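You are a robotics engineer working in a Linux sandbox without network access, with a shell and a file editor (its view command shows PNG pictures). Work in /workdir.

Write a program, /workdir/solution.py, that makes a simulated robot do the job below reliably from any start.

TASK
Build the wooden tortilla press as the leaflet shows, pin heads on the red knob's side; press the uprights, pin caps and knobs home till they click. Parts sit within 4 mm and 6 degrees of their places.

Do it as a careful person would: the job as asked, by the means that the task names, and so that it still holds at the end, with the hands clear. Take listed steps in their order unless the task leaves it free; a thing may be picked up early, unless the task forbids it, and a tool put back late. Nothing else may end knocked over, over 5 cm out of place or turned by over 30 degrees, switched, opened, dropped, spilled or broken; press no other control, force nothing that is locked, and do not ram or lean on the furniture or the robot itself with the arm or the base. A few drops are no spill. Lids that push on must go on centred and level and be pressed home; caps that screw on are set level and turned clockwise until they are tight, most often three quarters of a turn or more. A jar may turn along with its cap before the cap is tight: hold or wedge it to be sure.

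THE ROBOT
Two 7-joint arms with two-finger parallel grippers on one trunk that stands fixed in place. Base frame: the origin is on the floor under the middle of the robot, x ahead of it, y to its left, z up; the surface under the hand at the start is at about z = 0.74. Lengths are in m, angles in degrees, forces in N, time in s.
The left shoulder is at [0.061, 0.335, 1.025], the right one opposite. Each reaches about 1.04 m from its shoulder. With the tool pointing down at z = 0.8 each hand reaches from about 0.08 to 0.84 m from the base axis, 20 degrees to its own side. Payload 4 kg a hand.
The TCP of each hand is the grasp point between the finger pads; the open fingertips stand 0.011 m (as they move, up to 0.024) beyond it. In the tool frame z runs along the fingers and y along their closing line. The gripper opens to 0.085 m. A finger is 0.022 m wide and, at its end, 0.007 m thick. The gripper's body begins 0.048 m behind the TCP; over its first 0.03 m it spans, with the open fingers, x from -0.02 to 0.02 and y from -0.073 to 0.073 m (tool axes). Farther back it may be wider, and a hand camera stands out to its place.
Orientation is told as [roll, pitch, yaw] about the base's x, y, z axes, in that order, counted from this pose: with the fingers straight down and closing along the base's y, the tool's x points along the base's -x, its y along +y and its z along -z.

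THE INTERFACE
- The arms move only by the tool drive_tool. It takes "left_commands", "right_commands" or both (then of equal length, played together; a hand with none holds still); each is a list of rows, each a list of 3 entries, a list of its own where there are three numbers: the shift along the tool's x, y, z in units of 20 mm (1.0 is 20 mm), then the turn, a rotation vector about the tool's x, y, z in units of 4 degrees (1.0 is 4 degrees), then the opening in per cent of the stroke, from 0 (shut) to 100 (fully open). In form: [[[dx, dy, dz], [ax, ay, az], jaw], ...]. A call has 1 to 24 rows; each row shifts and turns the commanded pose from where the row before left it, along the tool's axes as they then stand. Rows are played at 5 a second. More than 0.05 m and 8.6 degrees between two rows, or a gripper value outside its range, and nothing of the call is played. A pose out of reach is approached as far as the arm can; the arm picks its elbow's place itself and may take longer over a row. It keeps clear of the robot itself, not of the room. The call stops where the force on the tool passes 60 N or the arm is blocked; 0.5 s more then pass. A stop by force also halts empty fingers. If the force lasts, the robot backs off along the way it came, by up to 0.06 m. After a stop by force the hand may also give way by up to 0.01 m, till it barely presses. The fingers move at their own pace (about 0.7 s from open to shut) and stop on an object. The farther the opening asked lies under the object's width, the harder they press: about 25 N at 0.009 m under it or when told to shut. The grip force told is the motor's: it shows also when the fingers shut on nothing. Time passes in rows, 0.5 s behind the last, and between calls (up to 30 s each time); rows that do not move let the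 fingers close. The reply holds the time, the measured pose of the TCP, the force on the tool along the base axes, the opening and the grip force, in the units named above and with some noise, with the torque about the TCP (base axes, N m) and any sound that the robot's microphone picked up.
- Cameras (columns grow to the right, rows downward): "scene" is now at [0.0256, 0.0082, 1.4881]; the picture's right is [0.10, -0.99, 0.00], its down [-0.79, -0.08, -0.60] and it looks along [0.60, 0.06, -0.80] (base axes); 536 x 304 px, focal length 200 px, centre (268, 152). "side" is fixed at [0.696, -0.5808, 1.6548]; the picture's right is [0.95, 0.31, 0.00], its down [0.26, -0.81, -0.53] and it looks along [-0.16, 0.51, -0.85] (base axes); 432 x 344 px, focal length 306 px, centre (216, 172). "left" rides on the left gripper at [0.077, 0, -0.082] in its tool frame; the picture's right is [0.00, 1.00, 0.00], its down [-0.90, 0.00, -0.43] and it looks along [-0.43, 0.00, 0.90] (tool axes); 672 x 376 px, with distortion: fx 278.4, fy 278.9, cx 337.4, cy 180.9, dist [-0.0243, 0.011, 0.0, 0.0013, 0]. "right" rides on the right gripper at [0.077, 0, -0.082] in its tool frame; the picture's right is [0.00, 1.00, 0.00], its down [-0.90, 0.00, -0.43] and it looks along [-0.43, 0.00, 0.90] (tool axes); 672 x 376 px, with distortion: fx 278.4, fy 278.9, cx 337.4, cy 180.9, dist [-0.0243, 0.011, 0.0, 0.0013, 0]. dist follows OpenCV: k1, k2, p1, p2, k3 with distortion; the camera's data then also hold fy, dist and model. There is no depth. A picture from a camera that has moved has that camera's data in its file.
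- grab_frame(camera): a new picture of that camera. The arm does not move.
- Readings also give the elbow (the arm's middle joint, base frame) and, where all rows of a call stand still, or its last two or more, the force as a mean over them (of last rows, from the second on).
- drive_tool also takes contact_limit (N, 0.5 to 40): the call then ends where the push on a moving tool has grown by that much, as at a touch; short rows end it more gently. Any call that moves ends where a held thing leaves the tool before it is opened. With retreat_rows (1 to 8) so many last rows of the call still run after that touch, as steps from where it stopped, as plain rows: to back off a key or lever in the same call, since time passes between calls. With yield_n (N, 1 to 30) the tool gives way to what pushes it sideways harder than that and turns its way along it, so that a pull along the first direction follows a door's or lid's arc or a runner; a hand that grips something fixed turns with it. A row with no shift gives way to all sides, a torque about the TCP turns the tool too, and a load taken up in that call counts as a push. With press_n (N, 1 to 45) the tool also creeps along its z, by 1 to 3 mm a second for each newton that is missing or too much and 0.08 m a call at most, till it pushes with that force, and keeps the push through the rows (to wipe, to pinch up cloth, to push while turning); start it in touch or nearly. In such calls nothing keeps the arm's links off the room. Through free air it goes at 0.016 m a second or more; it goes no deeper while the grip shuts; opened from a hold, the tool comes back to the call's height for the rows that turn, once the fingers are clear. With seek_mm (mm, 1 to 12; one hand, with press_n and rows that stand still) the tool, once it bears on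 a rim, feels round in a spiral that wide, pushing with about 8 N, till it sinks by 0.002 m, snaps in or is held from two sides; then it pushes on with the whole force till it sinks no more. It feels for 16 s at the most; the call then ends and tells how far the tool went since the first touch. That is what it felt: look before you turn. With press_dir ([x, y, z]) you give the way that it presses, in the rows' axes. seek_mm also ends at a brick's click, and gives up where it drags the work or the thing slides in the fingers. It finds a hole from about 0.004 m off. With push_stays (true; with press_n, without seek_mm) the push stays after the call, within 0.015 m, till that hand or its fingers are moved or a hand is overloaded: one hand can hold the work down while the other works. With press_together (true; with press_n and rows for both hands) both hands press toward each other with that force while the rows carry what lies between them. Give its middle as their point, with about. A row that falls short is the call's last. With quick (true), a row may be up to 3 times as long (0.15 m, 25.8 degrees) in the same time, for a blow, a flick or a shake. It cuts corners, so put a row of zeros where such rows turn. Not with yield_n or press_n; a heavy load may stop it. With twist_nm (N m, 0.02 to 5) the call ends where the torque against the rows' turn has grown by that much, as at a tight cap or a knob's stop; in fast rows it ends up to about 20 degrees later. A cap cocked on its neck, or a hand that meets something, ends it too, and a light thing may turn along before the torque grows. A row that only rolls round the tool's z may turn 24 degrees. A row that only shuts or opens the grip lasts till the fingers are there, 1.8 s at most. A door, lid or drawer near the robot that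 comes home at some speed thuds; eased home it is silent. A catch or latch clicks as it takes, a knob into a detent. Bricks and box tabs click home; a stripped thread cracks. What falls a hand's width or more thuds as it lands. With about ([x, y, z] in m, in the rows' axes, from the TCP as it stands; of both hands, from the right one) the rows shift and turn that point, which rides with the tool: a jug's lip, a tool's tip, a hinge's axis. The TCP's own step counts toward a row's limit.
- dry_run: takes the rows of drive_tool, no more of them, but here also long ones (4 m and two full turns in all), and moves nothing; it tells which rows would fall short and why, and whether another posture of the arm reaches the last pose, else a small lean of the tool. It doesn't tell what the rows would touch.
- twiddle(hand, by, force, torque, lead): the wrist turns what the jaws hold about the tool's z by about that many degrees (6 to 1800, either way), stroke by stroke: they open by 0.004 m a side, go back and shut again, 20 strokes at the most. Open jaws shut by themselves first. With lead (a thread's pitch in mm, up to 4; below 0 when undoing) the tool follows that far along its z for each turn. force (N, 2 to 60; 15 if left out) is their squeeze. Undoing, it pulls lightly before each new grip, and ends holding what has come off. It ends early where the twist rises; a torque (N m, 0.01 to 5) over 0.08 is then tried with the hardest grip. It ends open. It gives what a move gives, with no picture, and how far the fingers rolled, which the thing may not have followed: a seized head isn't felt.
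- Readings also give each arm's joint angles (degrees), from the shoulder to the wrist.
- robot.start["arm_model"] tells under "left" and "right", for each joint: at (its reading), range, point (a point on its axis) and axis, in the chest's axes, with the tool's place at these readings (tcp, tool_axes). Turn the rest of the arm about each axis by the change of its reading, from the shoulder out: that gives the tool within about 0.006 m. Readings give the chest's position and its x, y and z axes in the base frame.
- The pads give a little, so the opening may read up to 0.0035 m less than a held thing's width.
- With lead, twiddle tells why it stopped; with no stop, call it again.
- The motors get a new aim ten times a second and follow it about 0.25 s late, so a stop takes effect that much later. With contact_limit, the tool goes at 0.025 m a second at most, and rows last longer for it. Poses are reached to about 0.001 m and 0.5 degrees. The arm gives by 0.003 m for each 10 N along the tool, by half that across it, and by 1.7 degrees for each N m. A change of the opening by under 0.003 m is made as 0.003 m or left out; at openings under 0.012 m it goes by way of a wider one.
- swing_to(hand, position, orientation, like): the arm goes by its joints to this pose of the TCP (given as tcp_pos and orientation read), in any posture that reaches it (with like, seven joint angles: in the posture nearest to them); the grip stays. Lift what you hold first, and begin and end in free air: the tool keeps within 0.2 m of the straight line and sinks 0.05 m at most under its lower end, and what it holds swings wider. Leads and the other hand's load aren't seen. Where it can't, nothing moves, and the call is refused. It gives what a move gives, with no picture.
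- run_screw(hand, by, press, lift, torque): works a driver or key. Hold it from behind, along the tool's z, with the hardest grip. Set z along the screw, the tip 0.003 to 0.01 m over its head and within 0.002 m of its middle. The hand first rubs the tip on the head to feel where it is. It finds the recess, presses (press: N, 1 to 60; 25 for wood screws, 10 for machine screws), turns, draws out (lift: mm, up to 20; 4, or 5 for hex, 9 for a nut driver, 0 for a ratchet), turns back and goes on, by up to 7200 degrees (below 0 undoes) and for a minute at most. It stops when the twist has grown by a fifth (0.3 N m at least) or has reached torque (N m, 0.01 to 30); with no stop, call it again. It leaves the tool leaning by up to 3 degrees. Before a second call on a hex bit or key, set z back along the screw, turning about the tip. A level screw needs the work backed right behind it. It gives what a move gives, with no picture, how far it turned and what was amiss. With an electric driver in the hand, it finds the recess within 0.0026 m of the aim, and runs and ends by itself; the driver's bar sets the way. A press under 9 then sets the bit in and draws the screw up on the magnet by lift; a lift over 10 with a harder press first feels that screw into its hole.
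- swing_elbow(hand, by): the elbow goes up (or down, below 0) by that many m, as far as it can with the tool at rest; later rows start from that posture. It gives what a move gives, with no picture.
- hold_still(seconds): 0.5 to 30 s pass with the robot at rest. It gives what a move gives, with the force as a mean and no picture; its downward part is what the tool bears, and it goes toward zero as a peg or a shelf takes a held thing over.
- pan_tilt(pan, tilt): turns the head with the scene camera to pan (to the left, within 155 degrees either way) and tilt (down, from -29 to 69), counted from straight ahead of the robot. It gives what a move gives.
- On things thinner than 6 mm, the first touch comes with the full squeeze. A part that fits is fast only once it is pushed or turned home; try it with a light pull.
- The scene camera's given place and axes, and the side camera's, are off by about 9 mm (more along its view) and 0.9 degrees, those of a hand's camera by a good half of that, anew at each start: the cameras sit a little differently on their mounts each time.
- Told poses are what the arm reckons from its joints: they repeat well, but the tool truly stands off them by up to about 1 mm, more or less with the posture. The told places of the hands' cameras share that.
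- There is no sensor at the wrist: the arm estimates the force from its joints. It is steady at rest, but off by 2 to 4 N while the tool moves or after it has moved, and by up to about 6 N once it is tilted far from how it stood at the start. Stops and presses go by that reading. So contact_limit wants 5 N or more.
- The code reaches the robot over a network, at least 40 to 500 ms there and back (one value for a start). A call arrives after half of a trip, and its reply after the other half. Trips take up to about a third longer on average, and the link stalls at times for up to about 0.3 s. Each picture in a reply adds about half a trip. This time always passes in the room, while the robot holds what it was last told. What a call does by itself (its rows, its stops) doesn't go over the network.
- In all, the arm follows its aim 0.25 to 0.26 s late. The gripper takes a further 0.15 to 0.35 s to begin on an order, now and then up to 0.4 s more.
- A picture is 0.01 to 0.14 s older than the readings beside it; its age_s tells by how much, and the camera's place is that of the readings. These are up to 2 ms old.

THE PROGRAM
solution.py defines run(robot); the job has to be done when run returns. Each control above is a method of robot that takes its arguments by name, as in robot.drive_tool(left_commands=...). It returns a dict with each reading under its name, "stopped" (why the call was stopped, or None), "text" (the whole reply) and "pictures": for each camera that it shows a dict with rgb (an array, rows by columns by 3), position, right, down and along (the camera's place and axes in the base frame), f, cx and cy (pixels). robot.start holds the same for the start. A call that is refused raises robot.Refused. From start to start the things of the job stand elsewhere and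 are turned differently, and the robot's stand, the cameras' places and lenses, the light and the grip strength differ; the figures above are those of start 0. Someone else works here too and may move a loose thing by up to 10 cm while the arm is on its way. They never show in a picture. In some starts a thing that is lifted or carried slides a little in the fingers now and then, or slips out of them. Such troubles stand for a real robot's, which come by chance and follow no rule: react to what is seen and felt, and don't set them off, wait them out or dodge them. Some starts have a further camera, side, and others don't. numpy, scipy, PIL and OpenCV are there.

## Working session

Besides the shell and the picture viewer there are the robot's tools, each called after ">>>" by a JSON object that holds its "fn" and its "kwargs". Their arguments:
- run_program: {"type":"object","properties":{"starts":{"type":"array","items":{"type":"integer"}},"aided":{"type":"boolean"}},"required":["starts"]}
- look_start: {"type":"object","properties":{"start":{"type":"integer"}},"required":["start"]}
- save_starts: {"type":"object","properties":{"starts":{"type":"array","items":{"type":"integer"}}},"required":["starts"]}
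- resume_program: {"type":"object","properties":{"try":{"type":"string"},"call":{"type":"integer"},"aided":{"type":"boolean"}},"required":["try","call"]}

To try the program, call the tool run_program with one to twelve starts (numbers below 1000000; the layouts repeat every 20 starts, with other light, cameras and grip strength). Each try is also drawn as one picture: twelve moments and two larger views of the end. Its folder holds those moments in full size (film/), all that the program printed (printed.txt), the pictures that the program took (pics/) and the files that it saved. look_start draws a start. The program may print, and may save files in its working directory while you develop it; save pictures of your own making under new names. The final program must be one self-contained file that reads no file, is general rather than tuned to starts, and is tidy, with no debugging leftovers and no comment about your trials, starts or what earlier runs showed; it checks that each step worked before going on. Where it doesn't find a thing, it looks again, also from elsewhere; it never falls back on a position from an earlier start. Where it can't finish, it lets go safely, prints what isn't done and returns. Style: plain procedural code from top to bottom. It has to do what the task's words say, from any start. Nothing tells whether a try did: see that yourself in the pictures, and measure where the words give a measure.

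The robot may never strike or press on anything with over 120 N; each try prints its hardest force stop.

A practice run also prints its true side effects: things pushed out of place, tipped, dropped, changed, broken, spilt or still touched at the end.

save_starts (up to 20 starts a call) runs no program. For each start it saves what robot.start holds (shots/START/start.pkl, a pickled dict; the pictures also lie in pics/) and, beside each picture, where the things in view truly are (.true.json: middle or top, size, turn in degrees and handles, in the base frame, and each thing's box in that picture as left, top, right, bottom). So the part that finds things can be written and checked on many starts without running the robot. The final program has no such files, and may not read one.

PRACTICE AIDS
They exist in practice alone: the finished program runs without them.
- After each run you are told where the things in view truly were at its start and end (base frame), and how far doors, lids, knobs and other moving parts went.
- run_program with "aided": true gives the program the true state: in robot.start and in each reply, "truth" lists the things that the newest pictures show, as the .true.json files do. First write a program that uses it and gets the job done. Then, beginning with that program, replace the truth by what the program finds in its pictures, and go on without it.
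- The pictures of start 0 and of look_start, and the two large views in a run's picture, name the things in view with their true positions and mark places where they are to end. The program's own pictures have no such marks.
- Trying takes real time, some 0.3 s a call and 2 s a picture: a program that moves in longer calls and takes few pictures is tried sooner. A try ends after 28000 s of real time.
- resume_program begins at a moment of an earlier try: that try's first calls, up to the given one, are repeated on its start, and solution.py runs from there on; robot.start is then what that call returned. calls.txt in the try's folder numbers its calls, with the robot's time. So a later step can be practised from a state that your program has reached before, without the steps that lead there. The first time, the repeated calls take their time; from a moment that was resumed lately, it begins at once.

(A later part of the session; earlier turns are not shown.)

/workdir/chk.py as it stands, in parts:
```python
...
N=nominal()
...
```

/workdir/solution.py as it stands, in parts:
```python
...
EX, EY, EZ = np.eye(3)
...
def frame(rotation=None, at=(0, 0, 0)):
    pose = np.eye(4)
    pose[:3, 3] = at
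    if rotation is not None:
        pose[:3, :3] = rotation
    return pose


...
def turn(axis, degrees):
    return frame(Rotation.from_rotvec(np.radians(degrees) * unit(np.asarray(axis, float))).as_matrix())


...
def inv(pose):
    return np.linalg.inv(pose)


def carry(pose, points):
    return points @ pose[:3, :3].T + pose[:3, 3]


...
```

View /workdir/runs/045_start142/film.png

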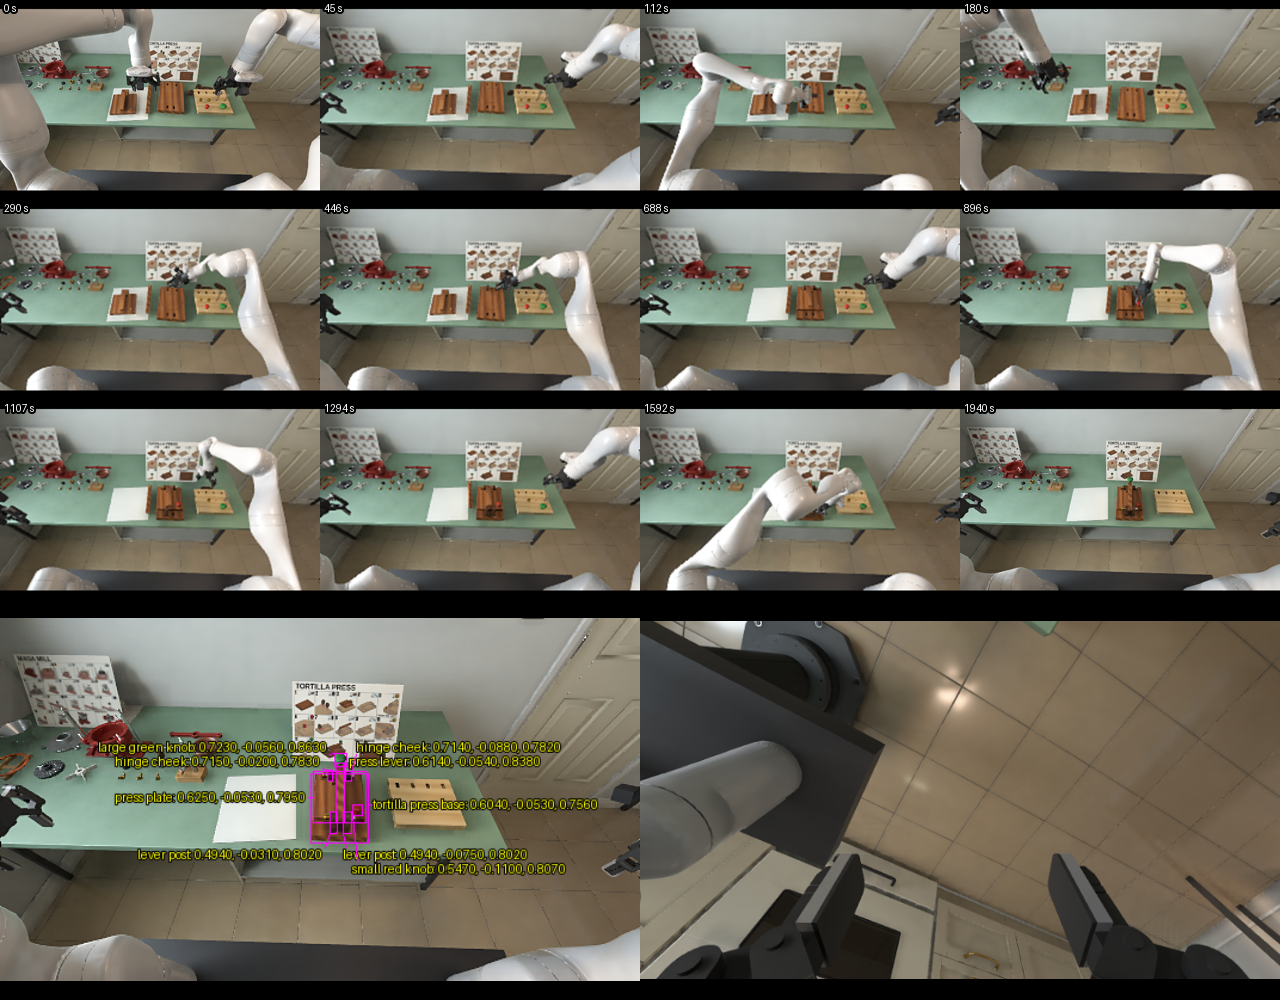

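View /workdir/runs/045_start145/film.png

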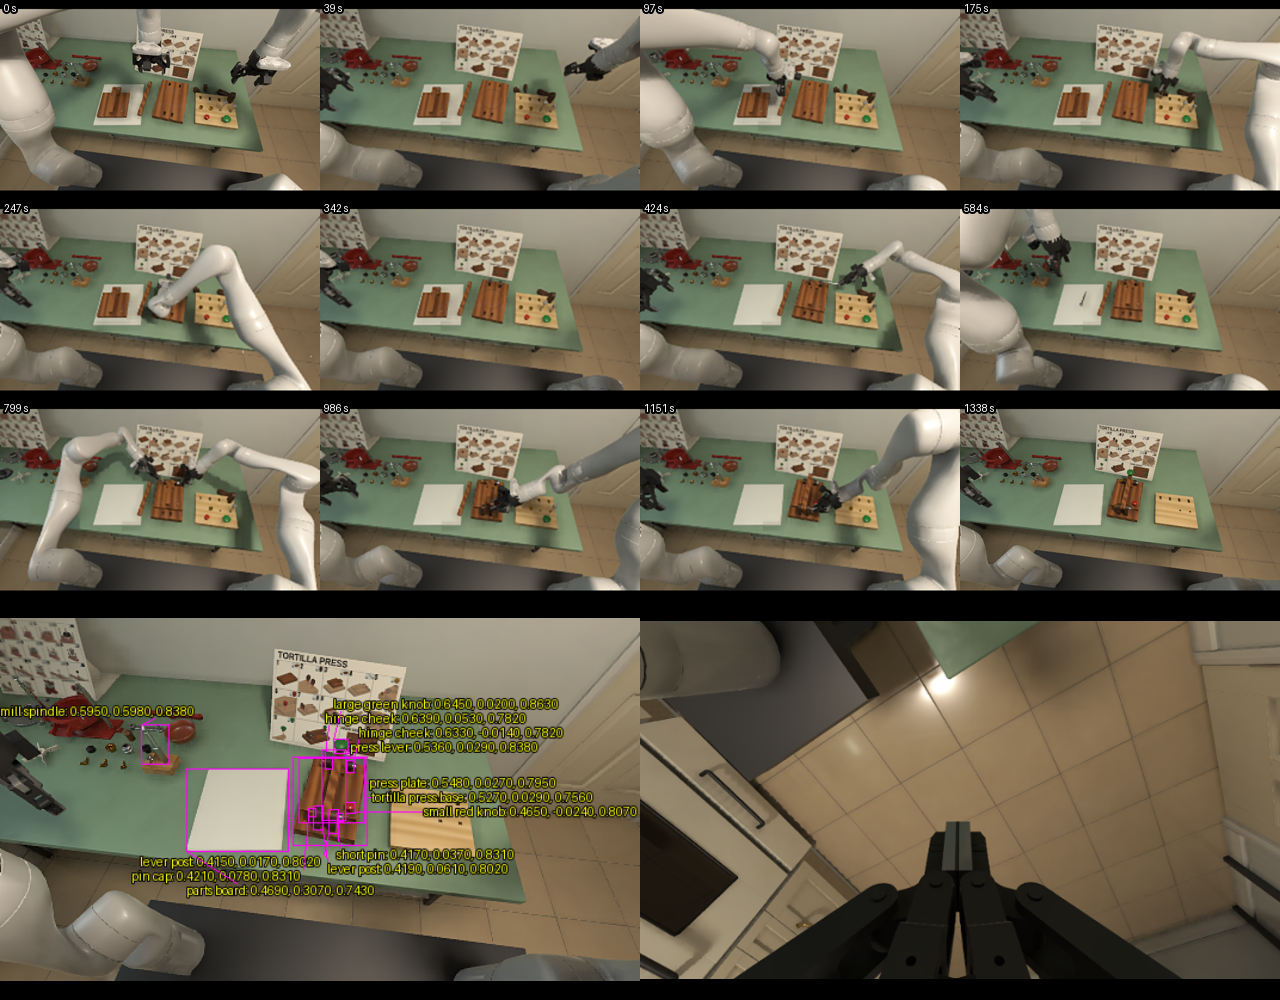

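```bash
cd /workdir && cat chk.py; for d in runs/045_start*; do cmp $d/solution.py solution.py && echo -n "same "; done; echo; for s in 139 142 144 145; do echo "== $s"; cat runs/045_start$s/printed.txt; tail -n 2 runs/045_start$s/calls.txt; done
```

```text
"deviation of every part from its place, from the truth in the last picture of aided runs"
from dev import *
def nominal():
    N={}
    mid=lambda k:MODELS[k]['middle']
    N['cheek']=[carry(shift(s*CHEEK_X,SLOT_Y,0),mid('cheek')) for s in(1,-1)]
    N['post']=[carry(shift(s*POST_X,-SLOT_Y,0),mid('post')) for s in(1,-1)]
    N['plate']=[mid('plate')]; N['lever']=[carry(HINGED['lever'],mid('lever'))]
    for p,x in(('long pin',CHEEK_X),('short pin',POST_X)):
        S=PIN_STEPS[p]['seat']; N[p]=[carry(S,mid(p))]
        N.setdefault('cap',[]).append(carry(S@shift(0,0,-2*x-0.018)@turn(EY,180),mid('cap')))
    N['red knob']=[PLATE_PEG+mid('red knob')]; N['green knob']=[carry(HINGED['lever'],LEVER_PEG)+mid('green knob')]
    return N
N=nominal()
def report(tag,things):
    b=[t for t in things if t['name']=='tortilla press base'][0]
    B=frame(at=np.array(b['centre'])+(0,0,0.016))@turn(EZ,b['yaw']); out=[]
    for t in things:
        k=NAMES.get(t['name'])
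        if k in N:
            p=carry(inv(B),np.array(t['centre'])); d=min((p-n for n in N[k]),key=np.linalg.norm)
            out.append((round(float(np.linalg.norm(d))*1000,1),k,(d*1000).round(1)))
    out.sort(key=lambda o:-o[0]); print(tag,len(out),'parts; worst',out[:3])
if __name__=='__main__':
  for d in sys.argv[1:]:
    fs=sorted(glob.glob(d+'/v*.pkl'))
    for f in fs[::-1]:
        T=ld(f)['r']['truth']
        if any(t['name']=='tortilla press base' for t in T): report(d[5:],T); break
same same same same same same same same same same same same 
== 139
Trouble: the cheek 1 has slipped out of the fingers
Trouble: the base isn't where it was
Trouble: there is no place to lay the plate down
The press is built.
903 1257.5 s dry_run
904 1262.3 s drive_tool
== 142
Trouble: the base isn't where it was
Trouble: the lever didn't slide as it should
Trouble: the lever didn't slide as it should
Trouble: the cap 2 isn't where it was
The press is built.
1139 1934.7 s dry_run
1140 1939.9 s drive_tool
== 144
Trouble: the cap 1 has slipped out of the fingers
Trouble: the lever has slipped out of the fingers
The press is built.
928 1337.8 s dry_run
929 1342.8 s drive_tool
== 145
Trouble: the long pin doesn't go into its place
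The press is built.
873 1332.7 s dry_run
874 1337.6 s drive_tool
```

```bash
cd /workdir && ls runs/045_start142/film && python3 - <<'E'
from PIL import Image
S=list(range(135,147))
for k in range(6):
    M=Image.new('RGB',(1280,2*726))
    for i,s in enumerate(S[2*k:2*k+2]):
        im=Image.open(f'runs/045_start{s}/film.png').convert('RGB')
        M.paste(im.crop((0,618,640,981)).resize((1280,726),Image.LANCZOS),(0,726*i))
    M.save(f'/tmp/end045_{k}.png')
E
```

```text
00_0s.png
01_45s.png
02_112s.png
03_180s.png
04_290s.png
05_446s.png
06_688s.png
07_896s.png
08_1107s.png
09_1294s.png
10_1592s.png
11_1940s.png
```

View /tmp/end045_0.png

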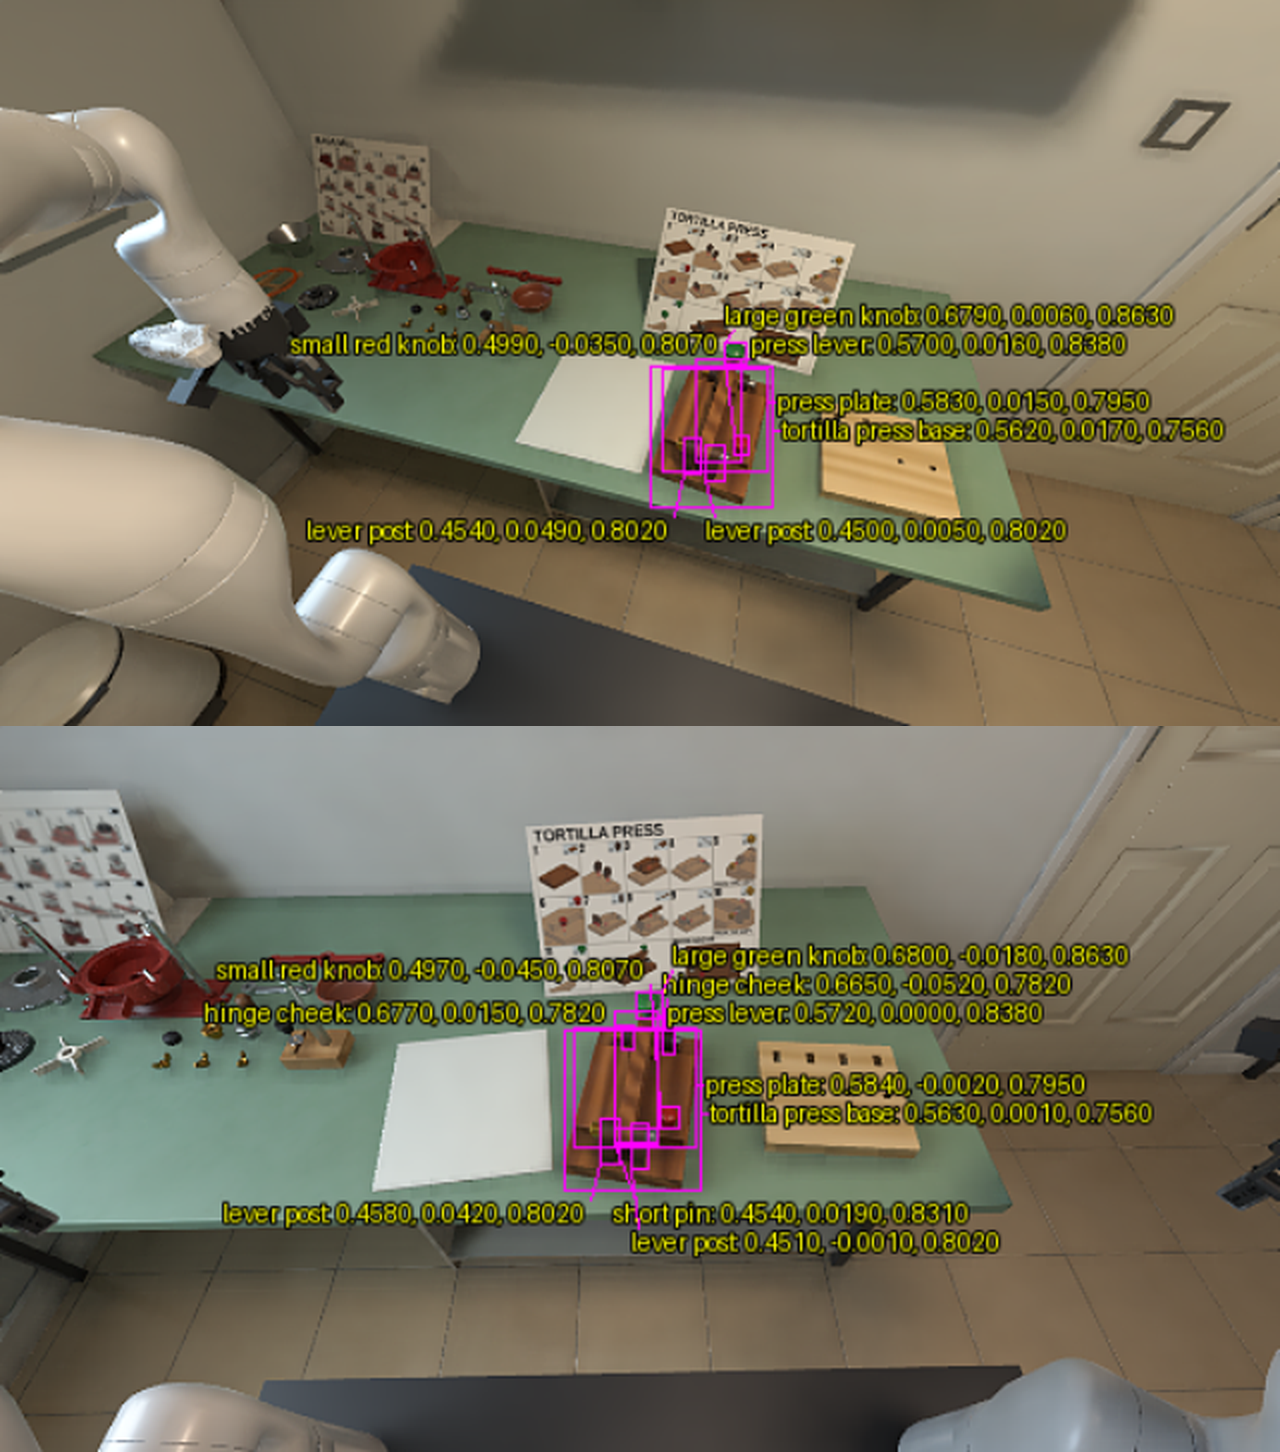

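View /tmp/end045_1.png

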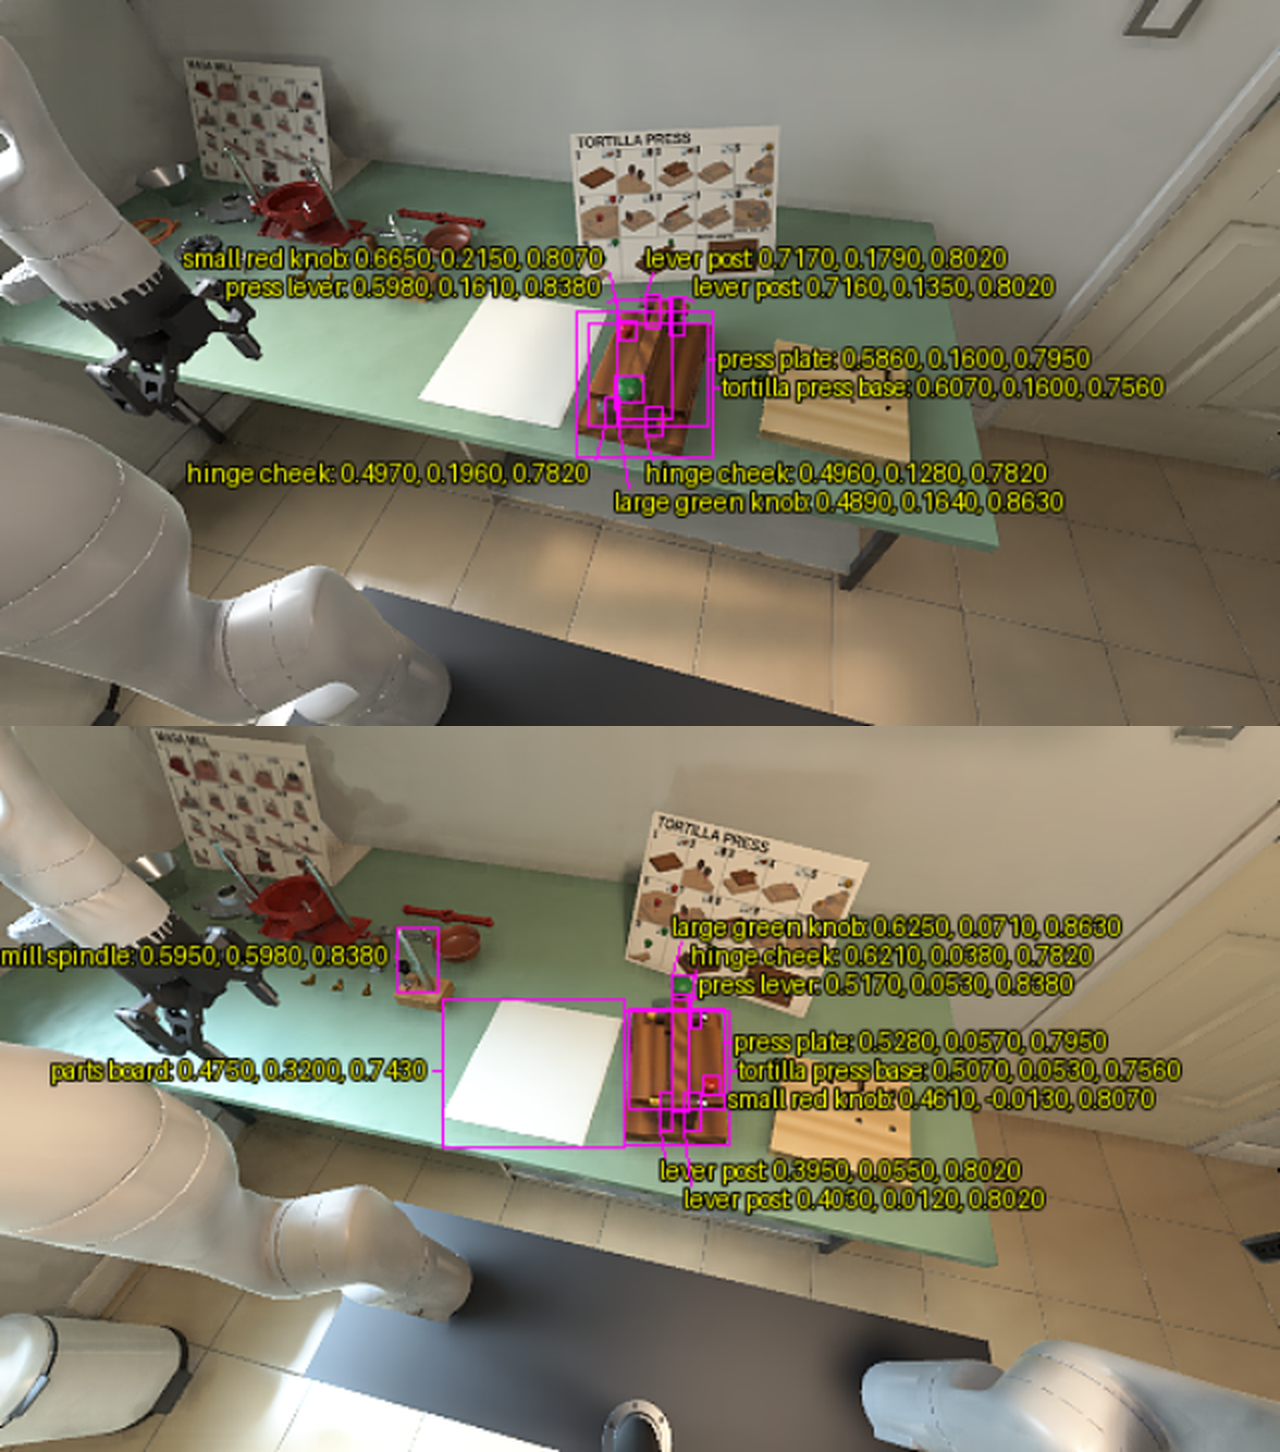

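View /tmp/end045_2.png

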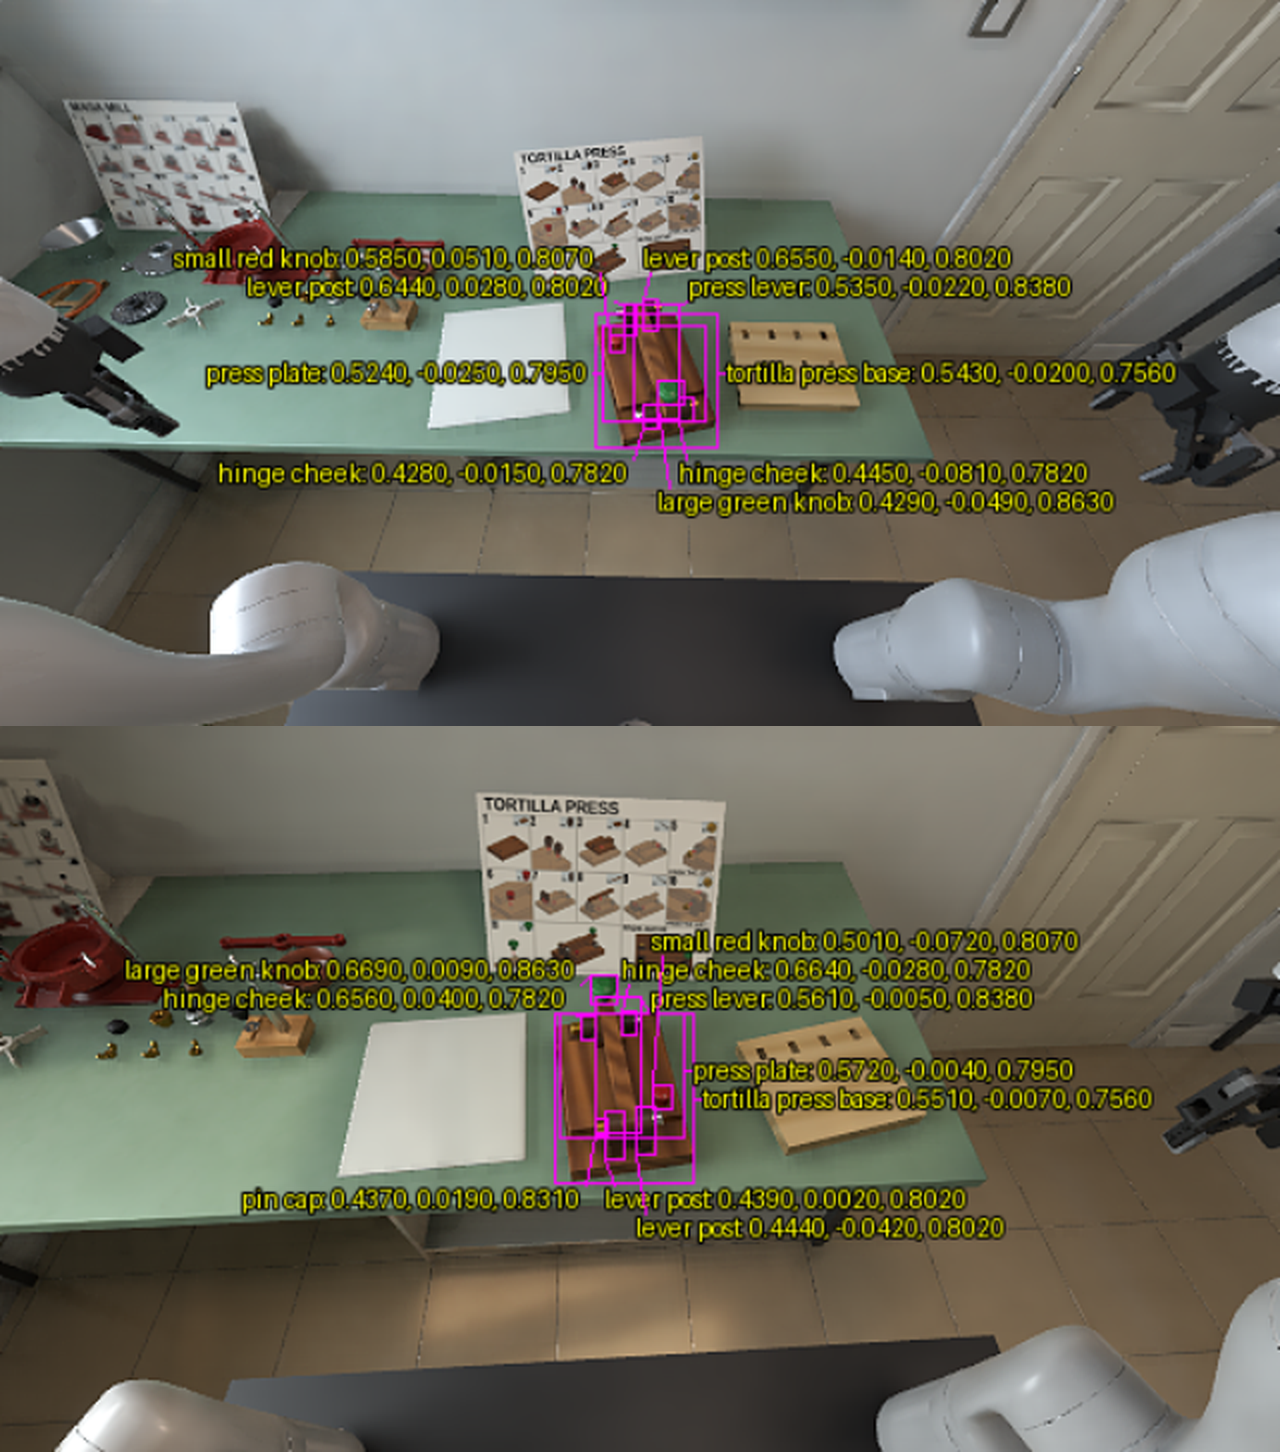

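View /tmp/end045_3.png

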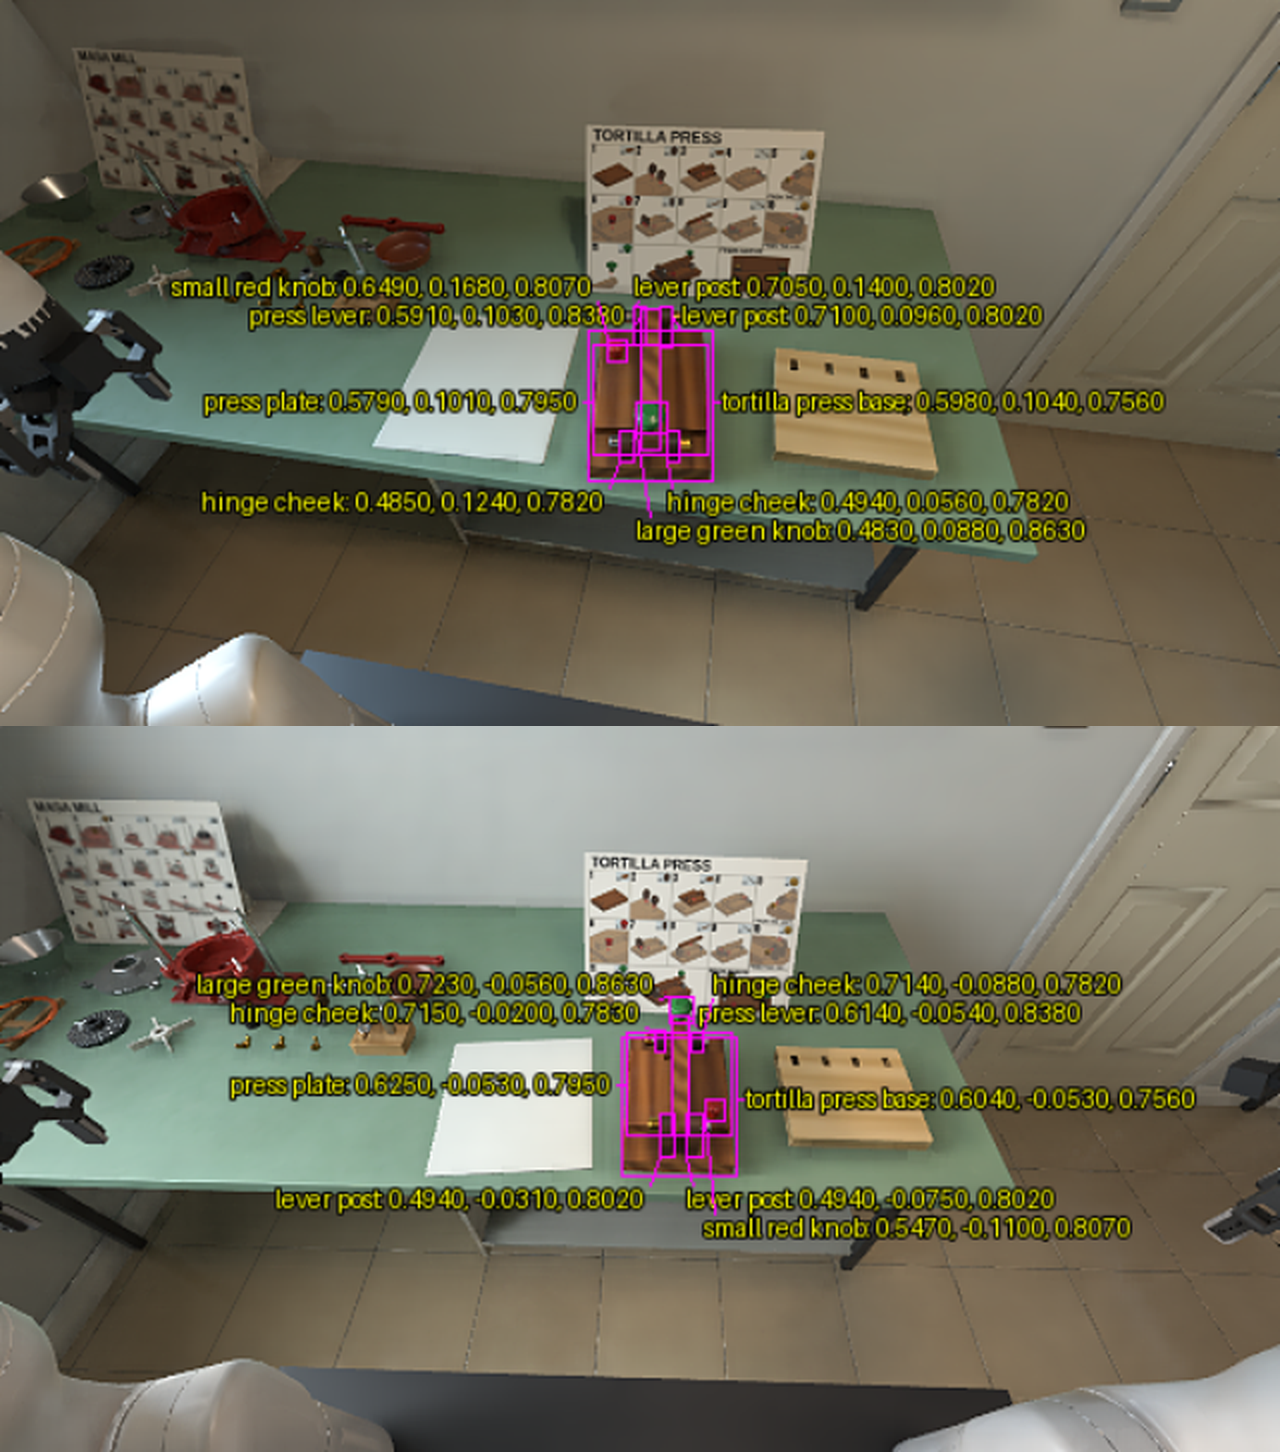

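View /tmp/end045_4.png

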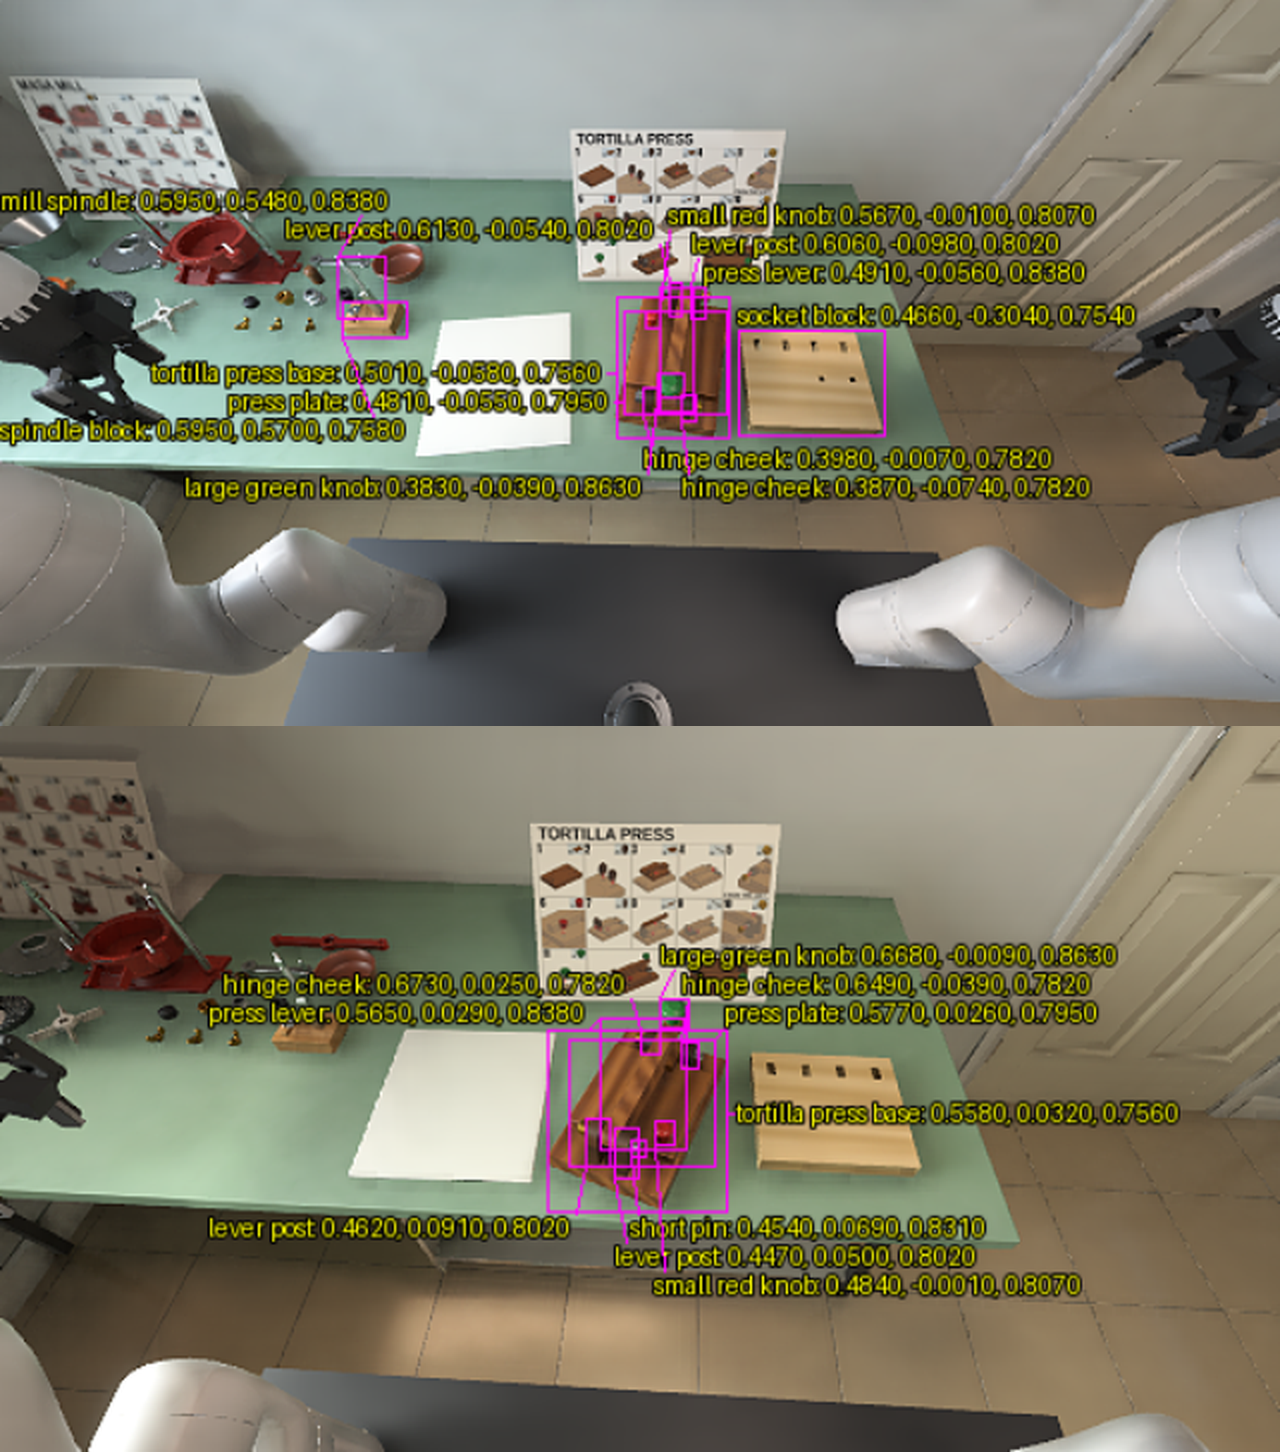

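View /tmp/end045_5.png

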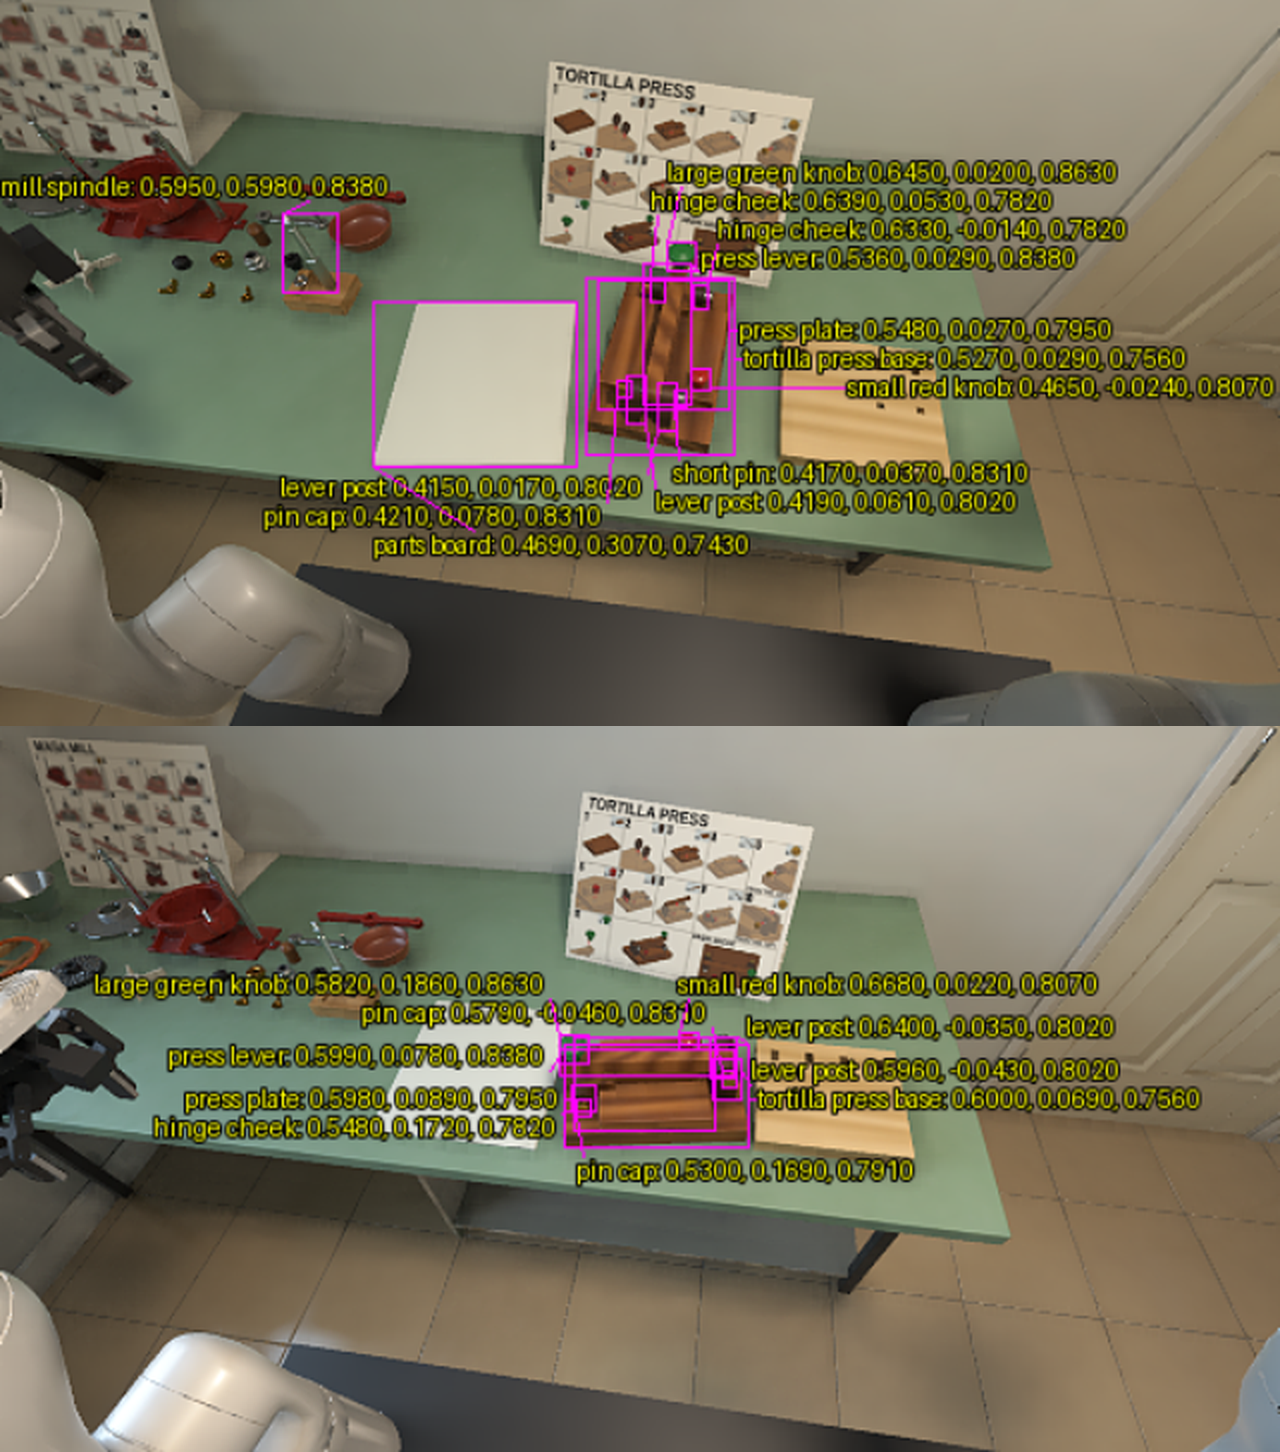

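```bash
cd /workdir && cat > /tmp/m045.py <<'E'
import sys; sys.path.insert(0,'/workdir')
from chk import *
D={
135:dict(base=(562,17),p=[('green knob',679,6,863),('red knob',499,-35,807),('lever',570,16,838),('plate',583,15,795),('post',454,49,802),('post',450,5,802)]),
136:dict(base=(563,1),p=[('green knob',680,-18,863),('red knob',497,-45,807),('cheek',665,-52,782),('cheek',677,15,782),('lever',572,0,838),('plate',584,-2,795),('post',458,42,802),('post',451,-1,802),('short pin',454,19,831)]),
137:dict(base=(607,160),p=[('red knob',665,215,807),('lever',598,161,838),('post',717,179,802),('post',716,135,802),('plate',586,160,795),('cheek',497,196,782),('cheek',496,128,782),('green knob',489,164,863)]),
138:dict(base=(507,53),p=[('green knob',625,71,863),('cheek',621,38,782),('lever',517,53,838),('plate',528,57,795),('red knob',461,-13,807),('post',395,55,802),('post',403,12,802)]),
139:dict(base=(543,-20),p=[('red knob',585,51,807),('post',644,28,802),('post',655,-14,802),('lever',535,-22,838),('plate',524,-25,795),('cheek',428,-15,782),('cheek',445,-81,782),('green knob',429,-49,863)]),
140:dict(base=(551,-7),p=[('red knob',501,-72,807),('green knob',669,9,863),('cheek',664,-28,782),('cheek',656,40,782),('lever',561,-5,838),('plate',572,-4,795),('cap',437,19,831),('post',439,2,802),('post',444,-42,802)]),
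141:dict(base=(598,104),p=[('red knob',649,168,807),('post',705,140,802),('post',710,96,802),('lever',591,103,838),('plate',579,101,795),('cheek',485,124,782),('cheek',494,56,782),('green knob',483,88,863)]),
142:dict(base=(604,-53),p=[('green knob',723,-56,863),('cheek',714,-88,782),('cheek',715,-20,783),('lever',614,-54,838),('plate',625,-53,795),('post',494,-31,802),('post',494,-75,802),('red knob',547,-110,807)]),
143:dict(base=(501,-58),p=[('post',613,-54,802),('post',606,-98,802),('red knob',567,-10,807),('lever',491,-56,838),('plate',481,-55,795),('cheek',398,-7,782),('cheek',387,-74,782),('green knob',383,-39,863)]),
144:dict(base=(558,32),p=[('green knob',668,-9,863),('cheek',673,25,782),('cheek',649,-39,782),('lever',565,29,838),('plate',577,26,795),('post',462,91,802),('post',447,50,802),('short pin',454,69,831),('red knob',484,-1,807)]),
145:dict(base=(527,29),p=[('green knob',645,20,863),('cheek',639,53,782),('cheek',633,-14,782),('lever',536,29,838),('plate',548,27,795),('red knob',465,-24,807),('short pin',417,37,831),('post',415,17,802),('post',419,61,802),('cap',421,78,831)]),
146:dict(base=(600,69),p=[('green knob',582,186,863),('red knob',668,22,807),('cap',579,-46,831),('post',640,-35,802),('post',596,-43,802),('lever',599,78,838),('plate',598,89,795),('cheek',548,172,782),('cap',530,169,791)]),
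}
for s,d in D.items():
    def dev(yaw,only=None):
        B=inv(frame(at=np.array([*d['base'],772])/1000)@turn(EZ,yaw))
        return [(min(np.linalg.norm(carry(B,np.array(p[1:])/1000)-n) for n in N[p[0]])*1000,p[0]) for p in d['p'] if only is None or p[0] in only]
    yaw=min(np.arange(-180,180,.1),key=lambda y:sum(e*e for e,_ in dev(y,('post','cheek'))))
    w=sorted(dev(yaw),reverse=True)
    print(s,len(w),'parts, yaw %.1f'%yaw,[(round(float(e),1),k) for e,k in w[:3]])
E
python3 /tmp/m045.py; cmp solution.py final_045.py && echo unchanged
```

```text
135 6 parts, yaw -95.2 [(1.3, 'red knob'), (0.8, 'plate'), (0.6, 'green knob')]
136 9 parts, yaw -100.2 [(2.1, 'green knob'), (1.5, 'short pin'), (1.3, 'red knob')]
137 8 parts, yaw 88.7 [(1.5, 'red knob'), (1.3, 'green knob'), (1.0, 'lever')]
138 7 parts, yaw -79.9 [(3.3, 'green knob'), (2.2, 'lever'), (1.3, 'red knob')]
139 8 parts, yaw 104.5 [(1.9, 'red knob'), (1.0, 'plate'), (0.8, 'post')]
140 9 parts, yaw -83.2 [(2.2, 'green knob'), (2.0, 'red knob'), (1.8, 'lever')]
141 8 parts, yaw 97.3 [(2.3, 'green knob'), (1.6, 'red knob'), (1.5, 'plate')]
142 8 parts, yaw -90.3 [(2.6, 'green knob'), (1.8, 'lever'), (1.4, 'red knob')]
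143 8 parts, yaw 80.7 [(1.7, 'lever'), (1.6, 'green knob'), (1.5, 'red knob')]
144 9 parts, yaw -110.6 [(1.8, 'short pin'), (1.3, 'plate'), (1.1, 'red knob')]
145 10 parts, yaw -95.1 [(1.8, 'red knob'), (1.7, 'short pin'), (1.6, 'green knob')]
146 9 parts, yaw 9.5 [(2.6, 'red knob'), (1.8, 'cap'), (1.6, 'green knob')]
unchanged
```

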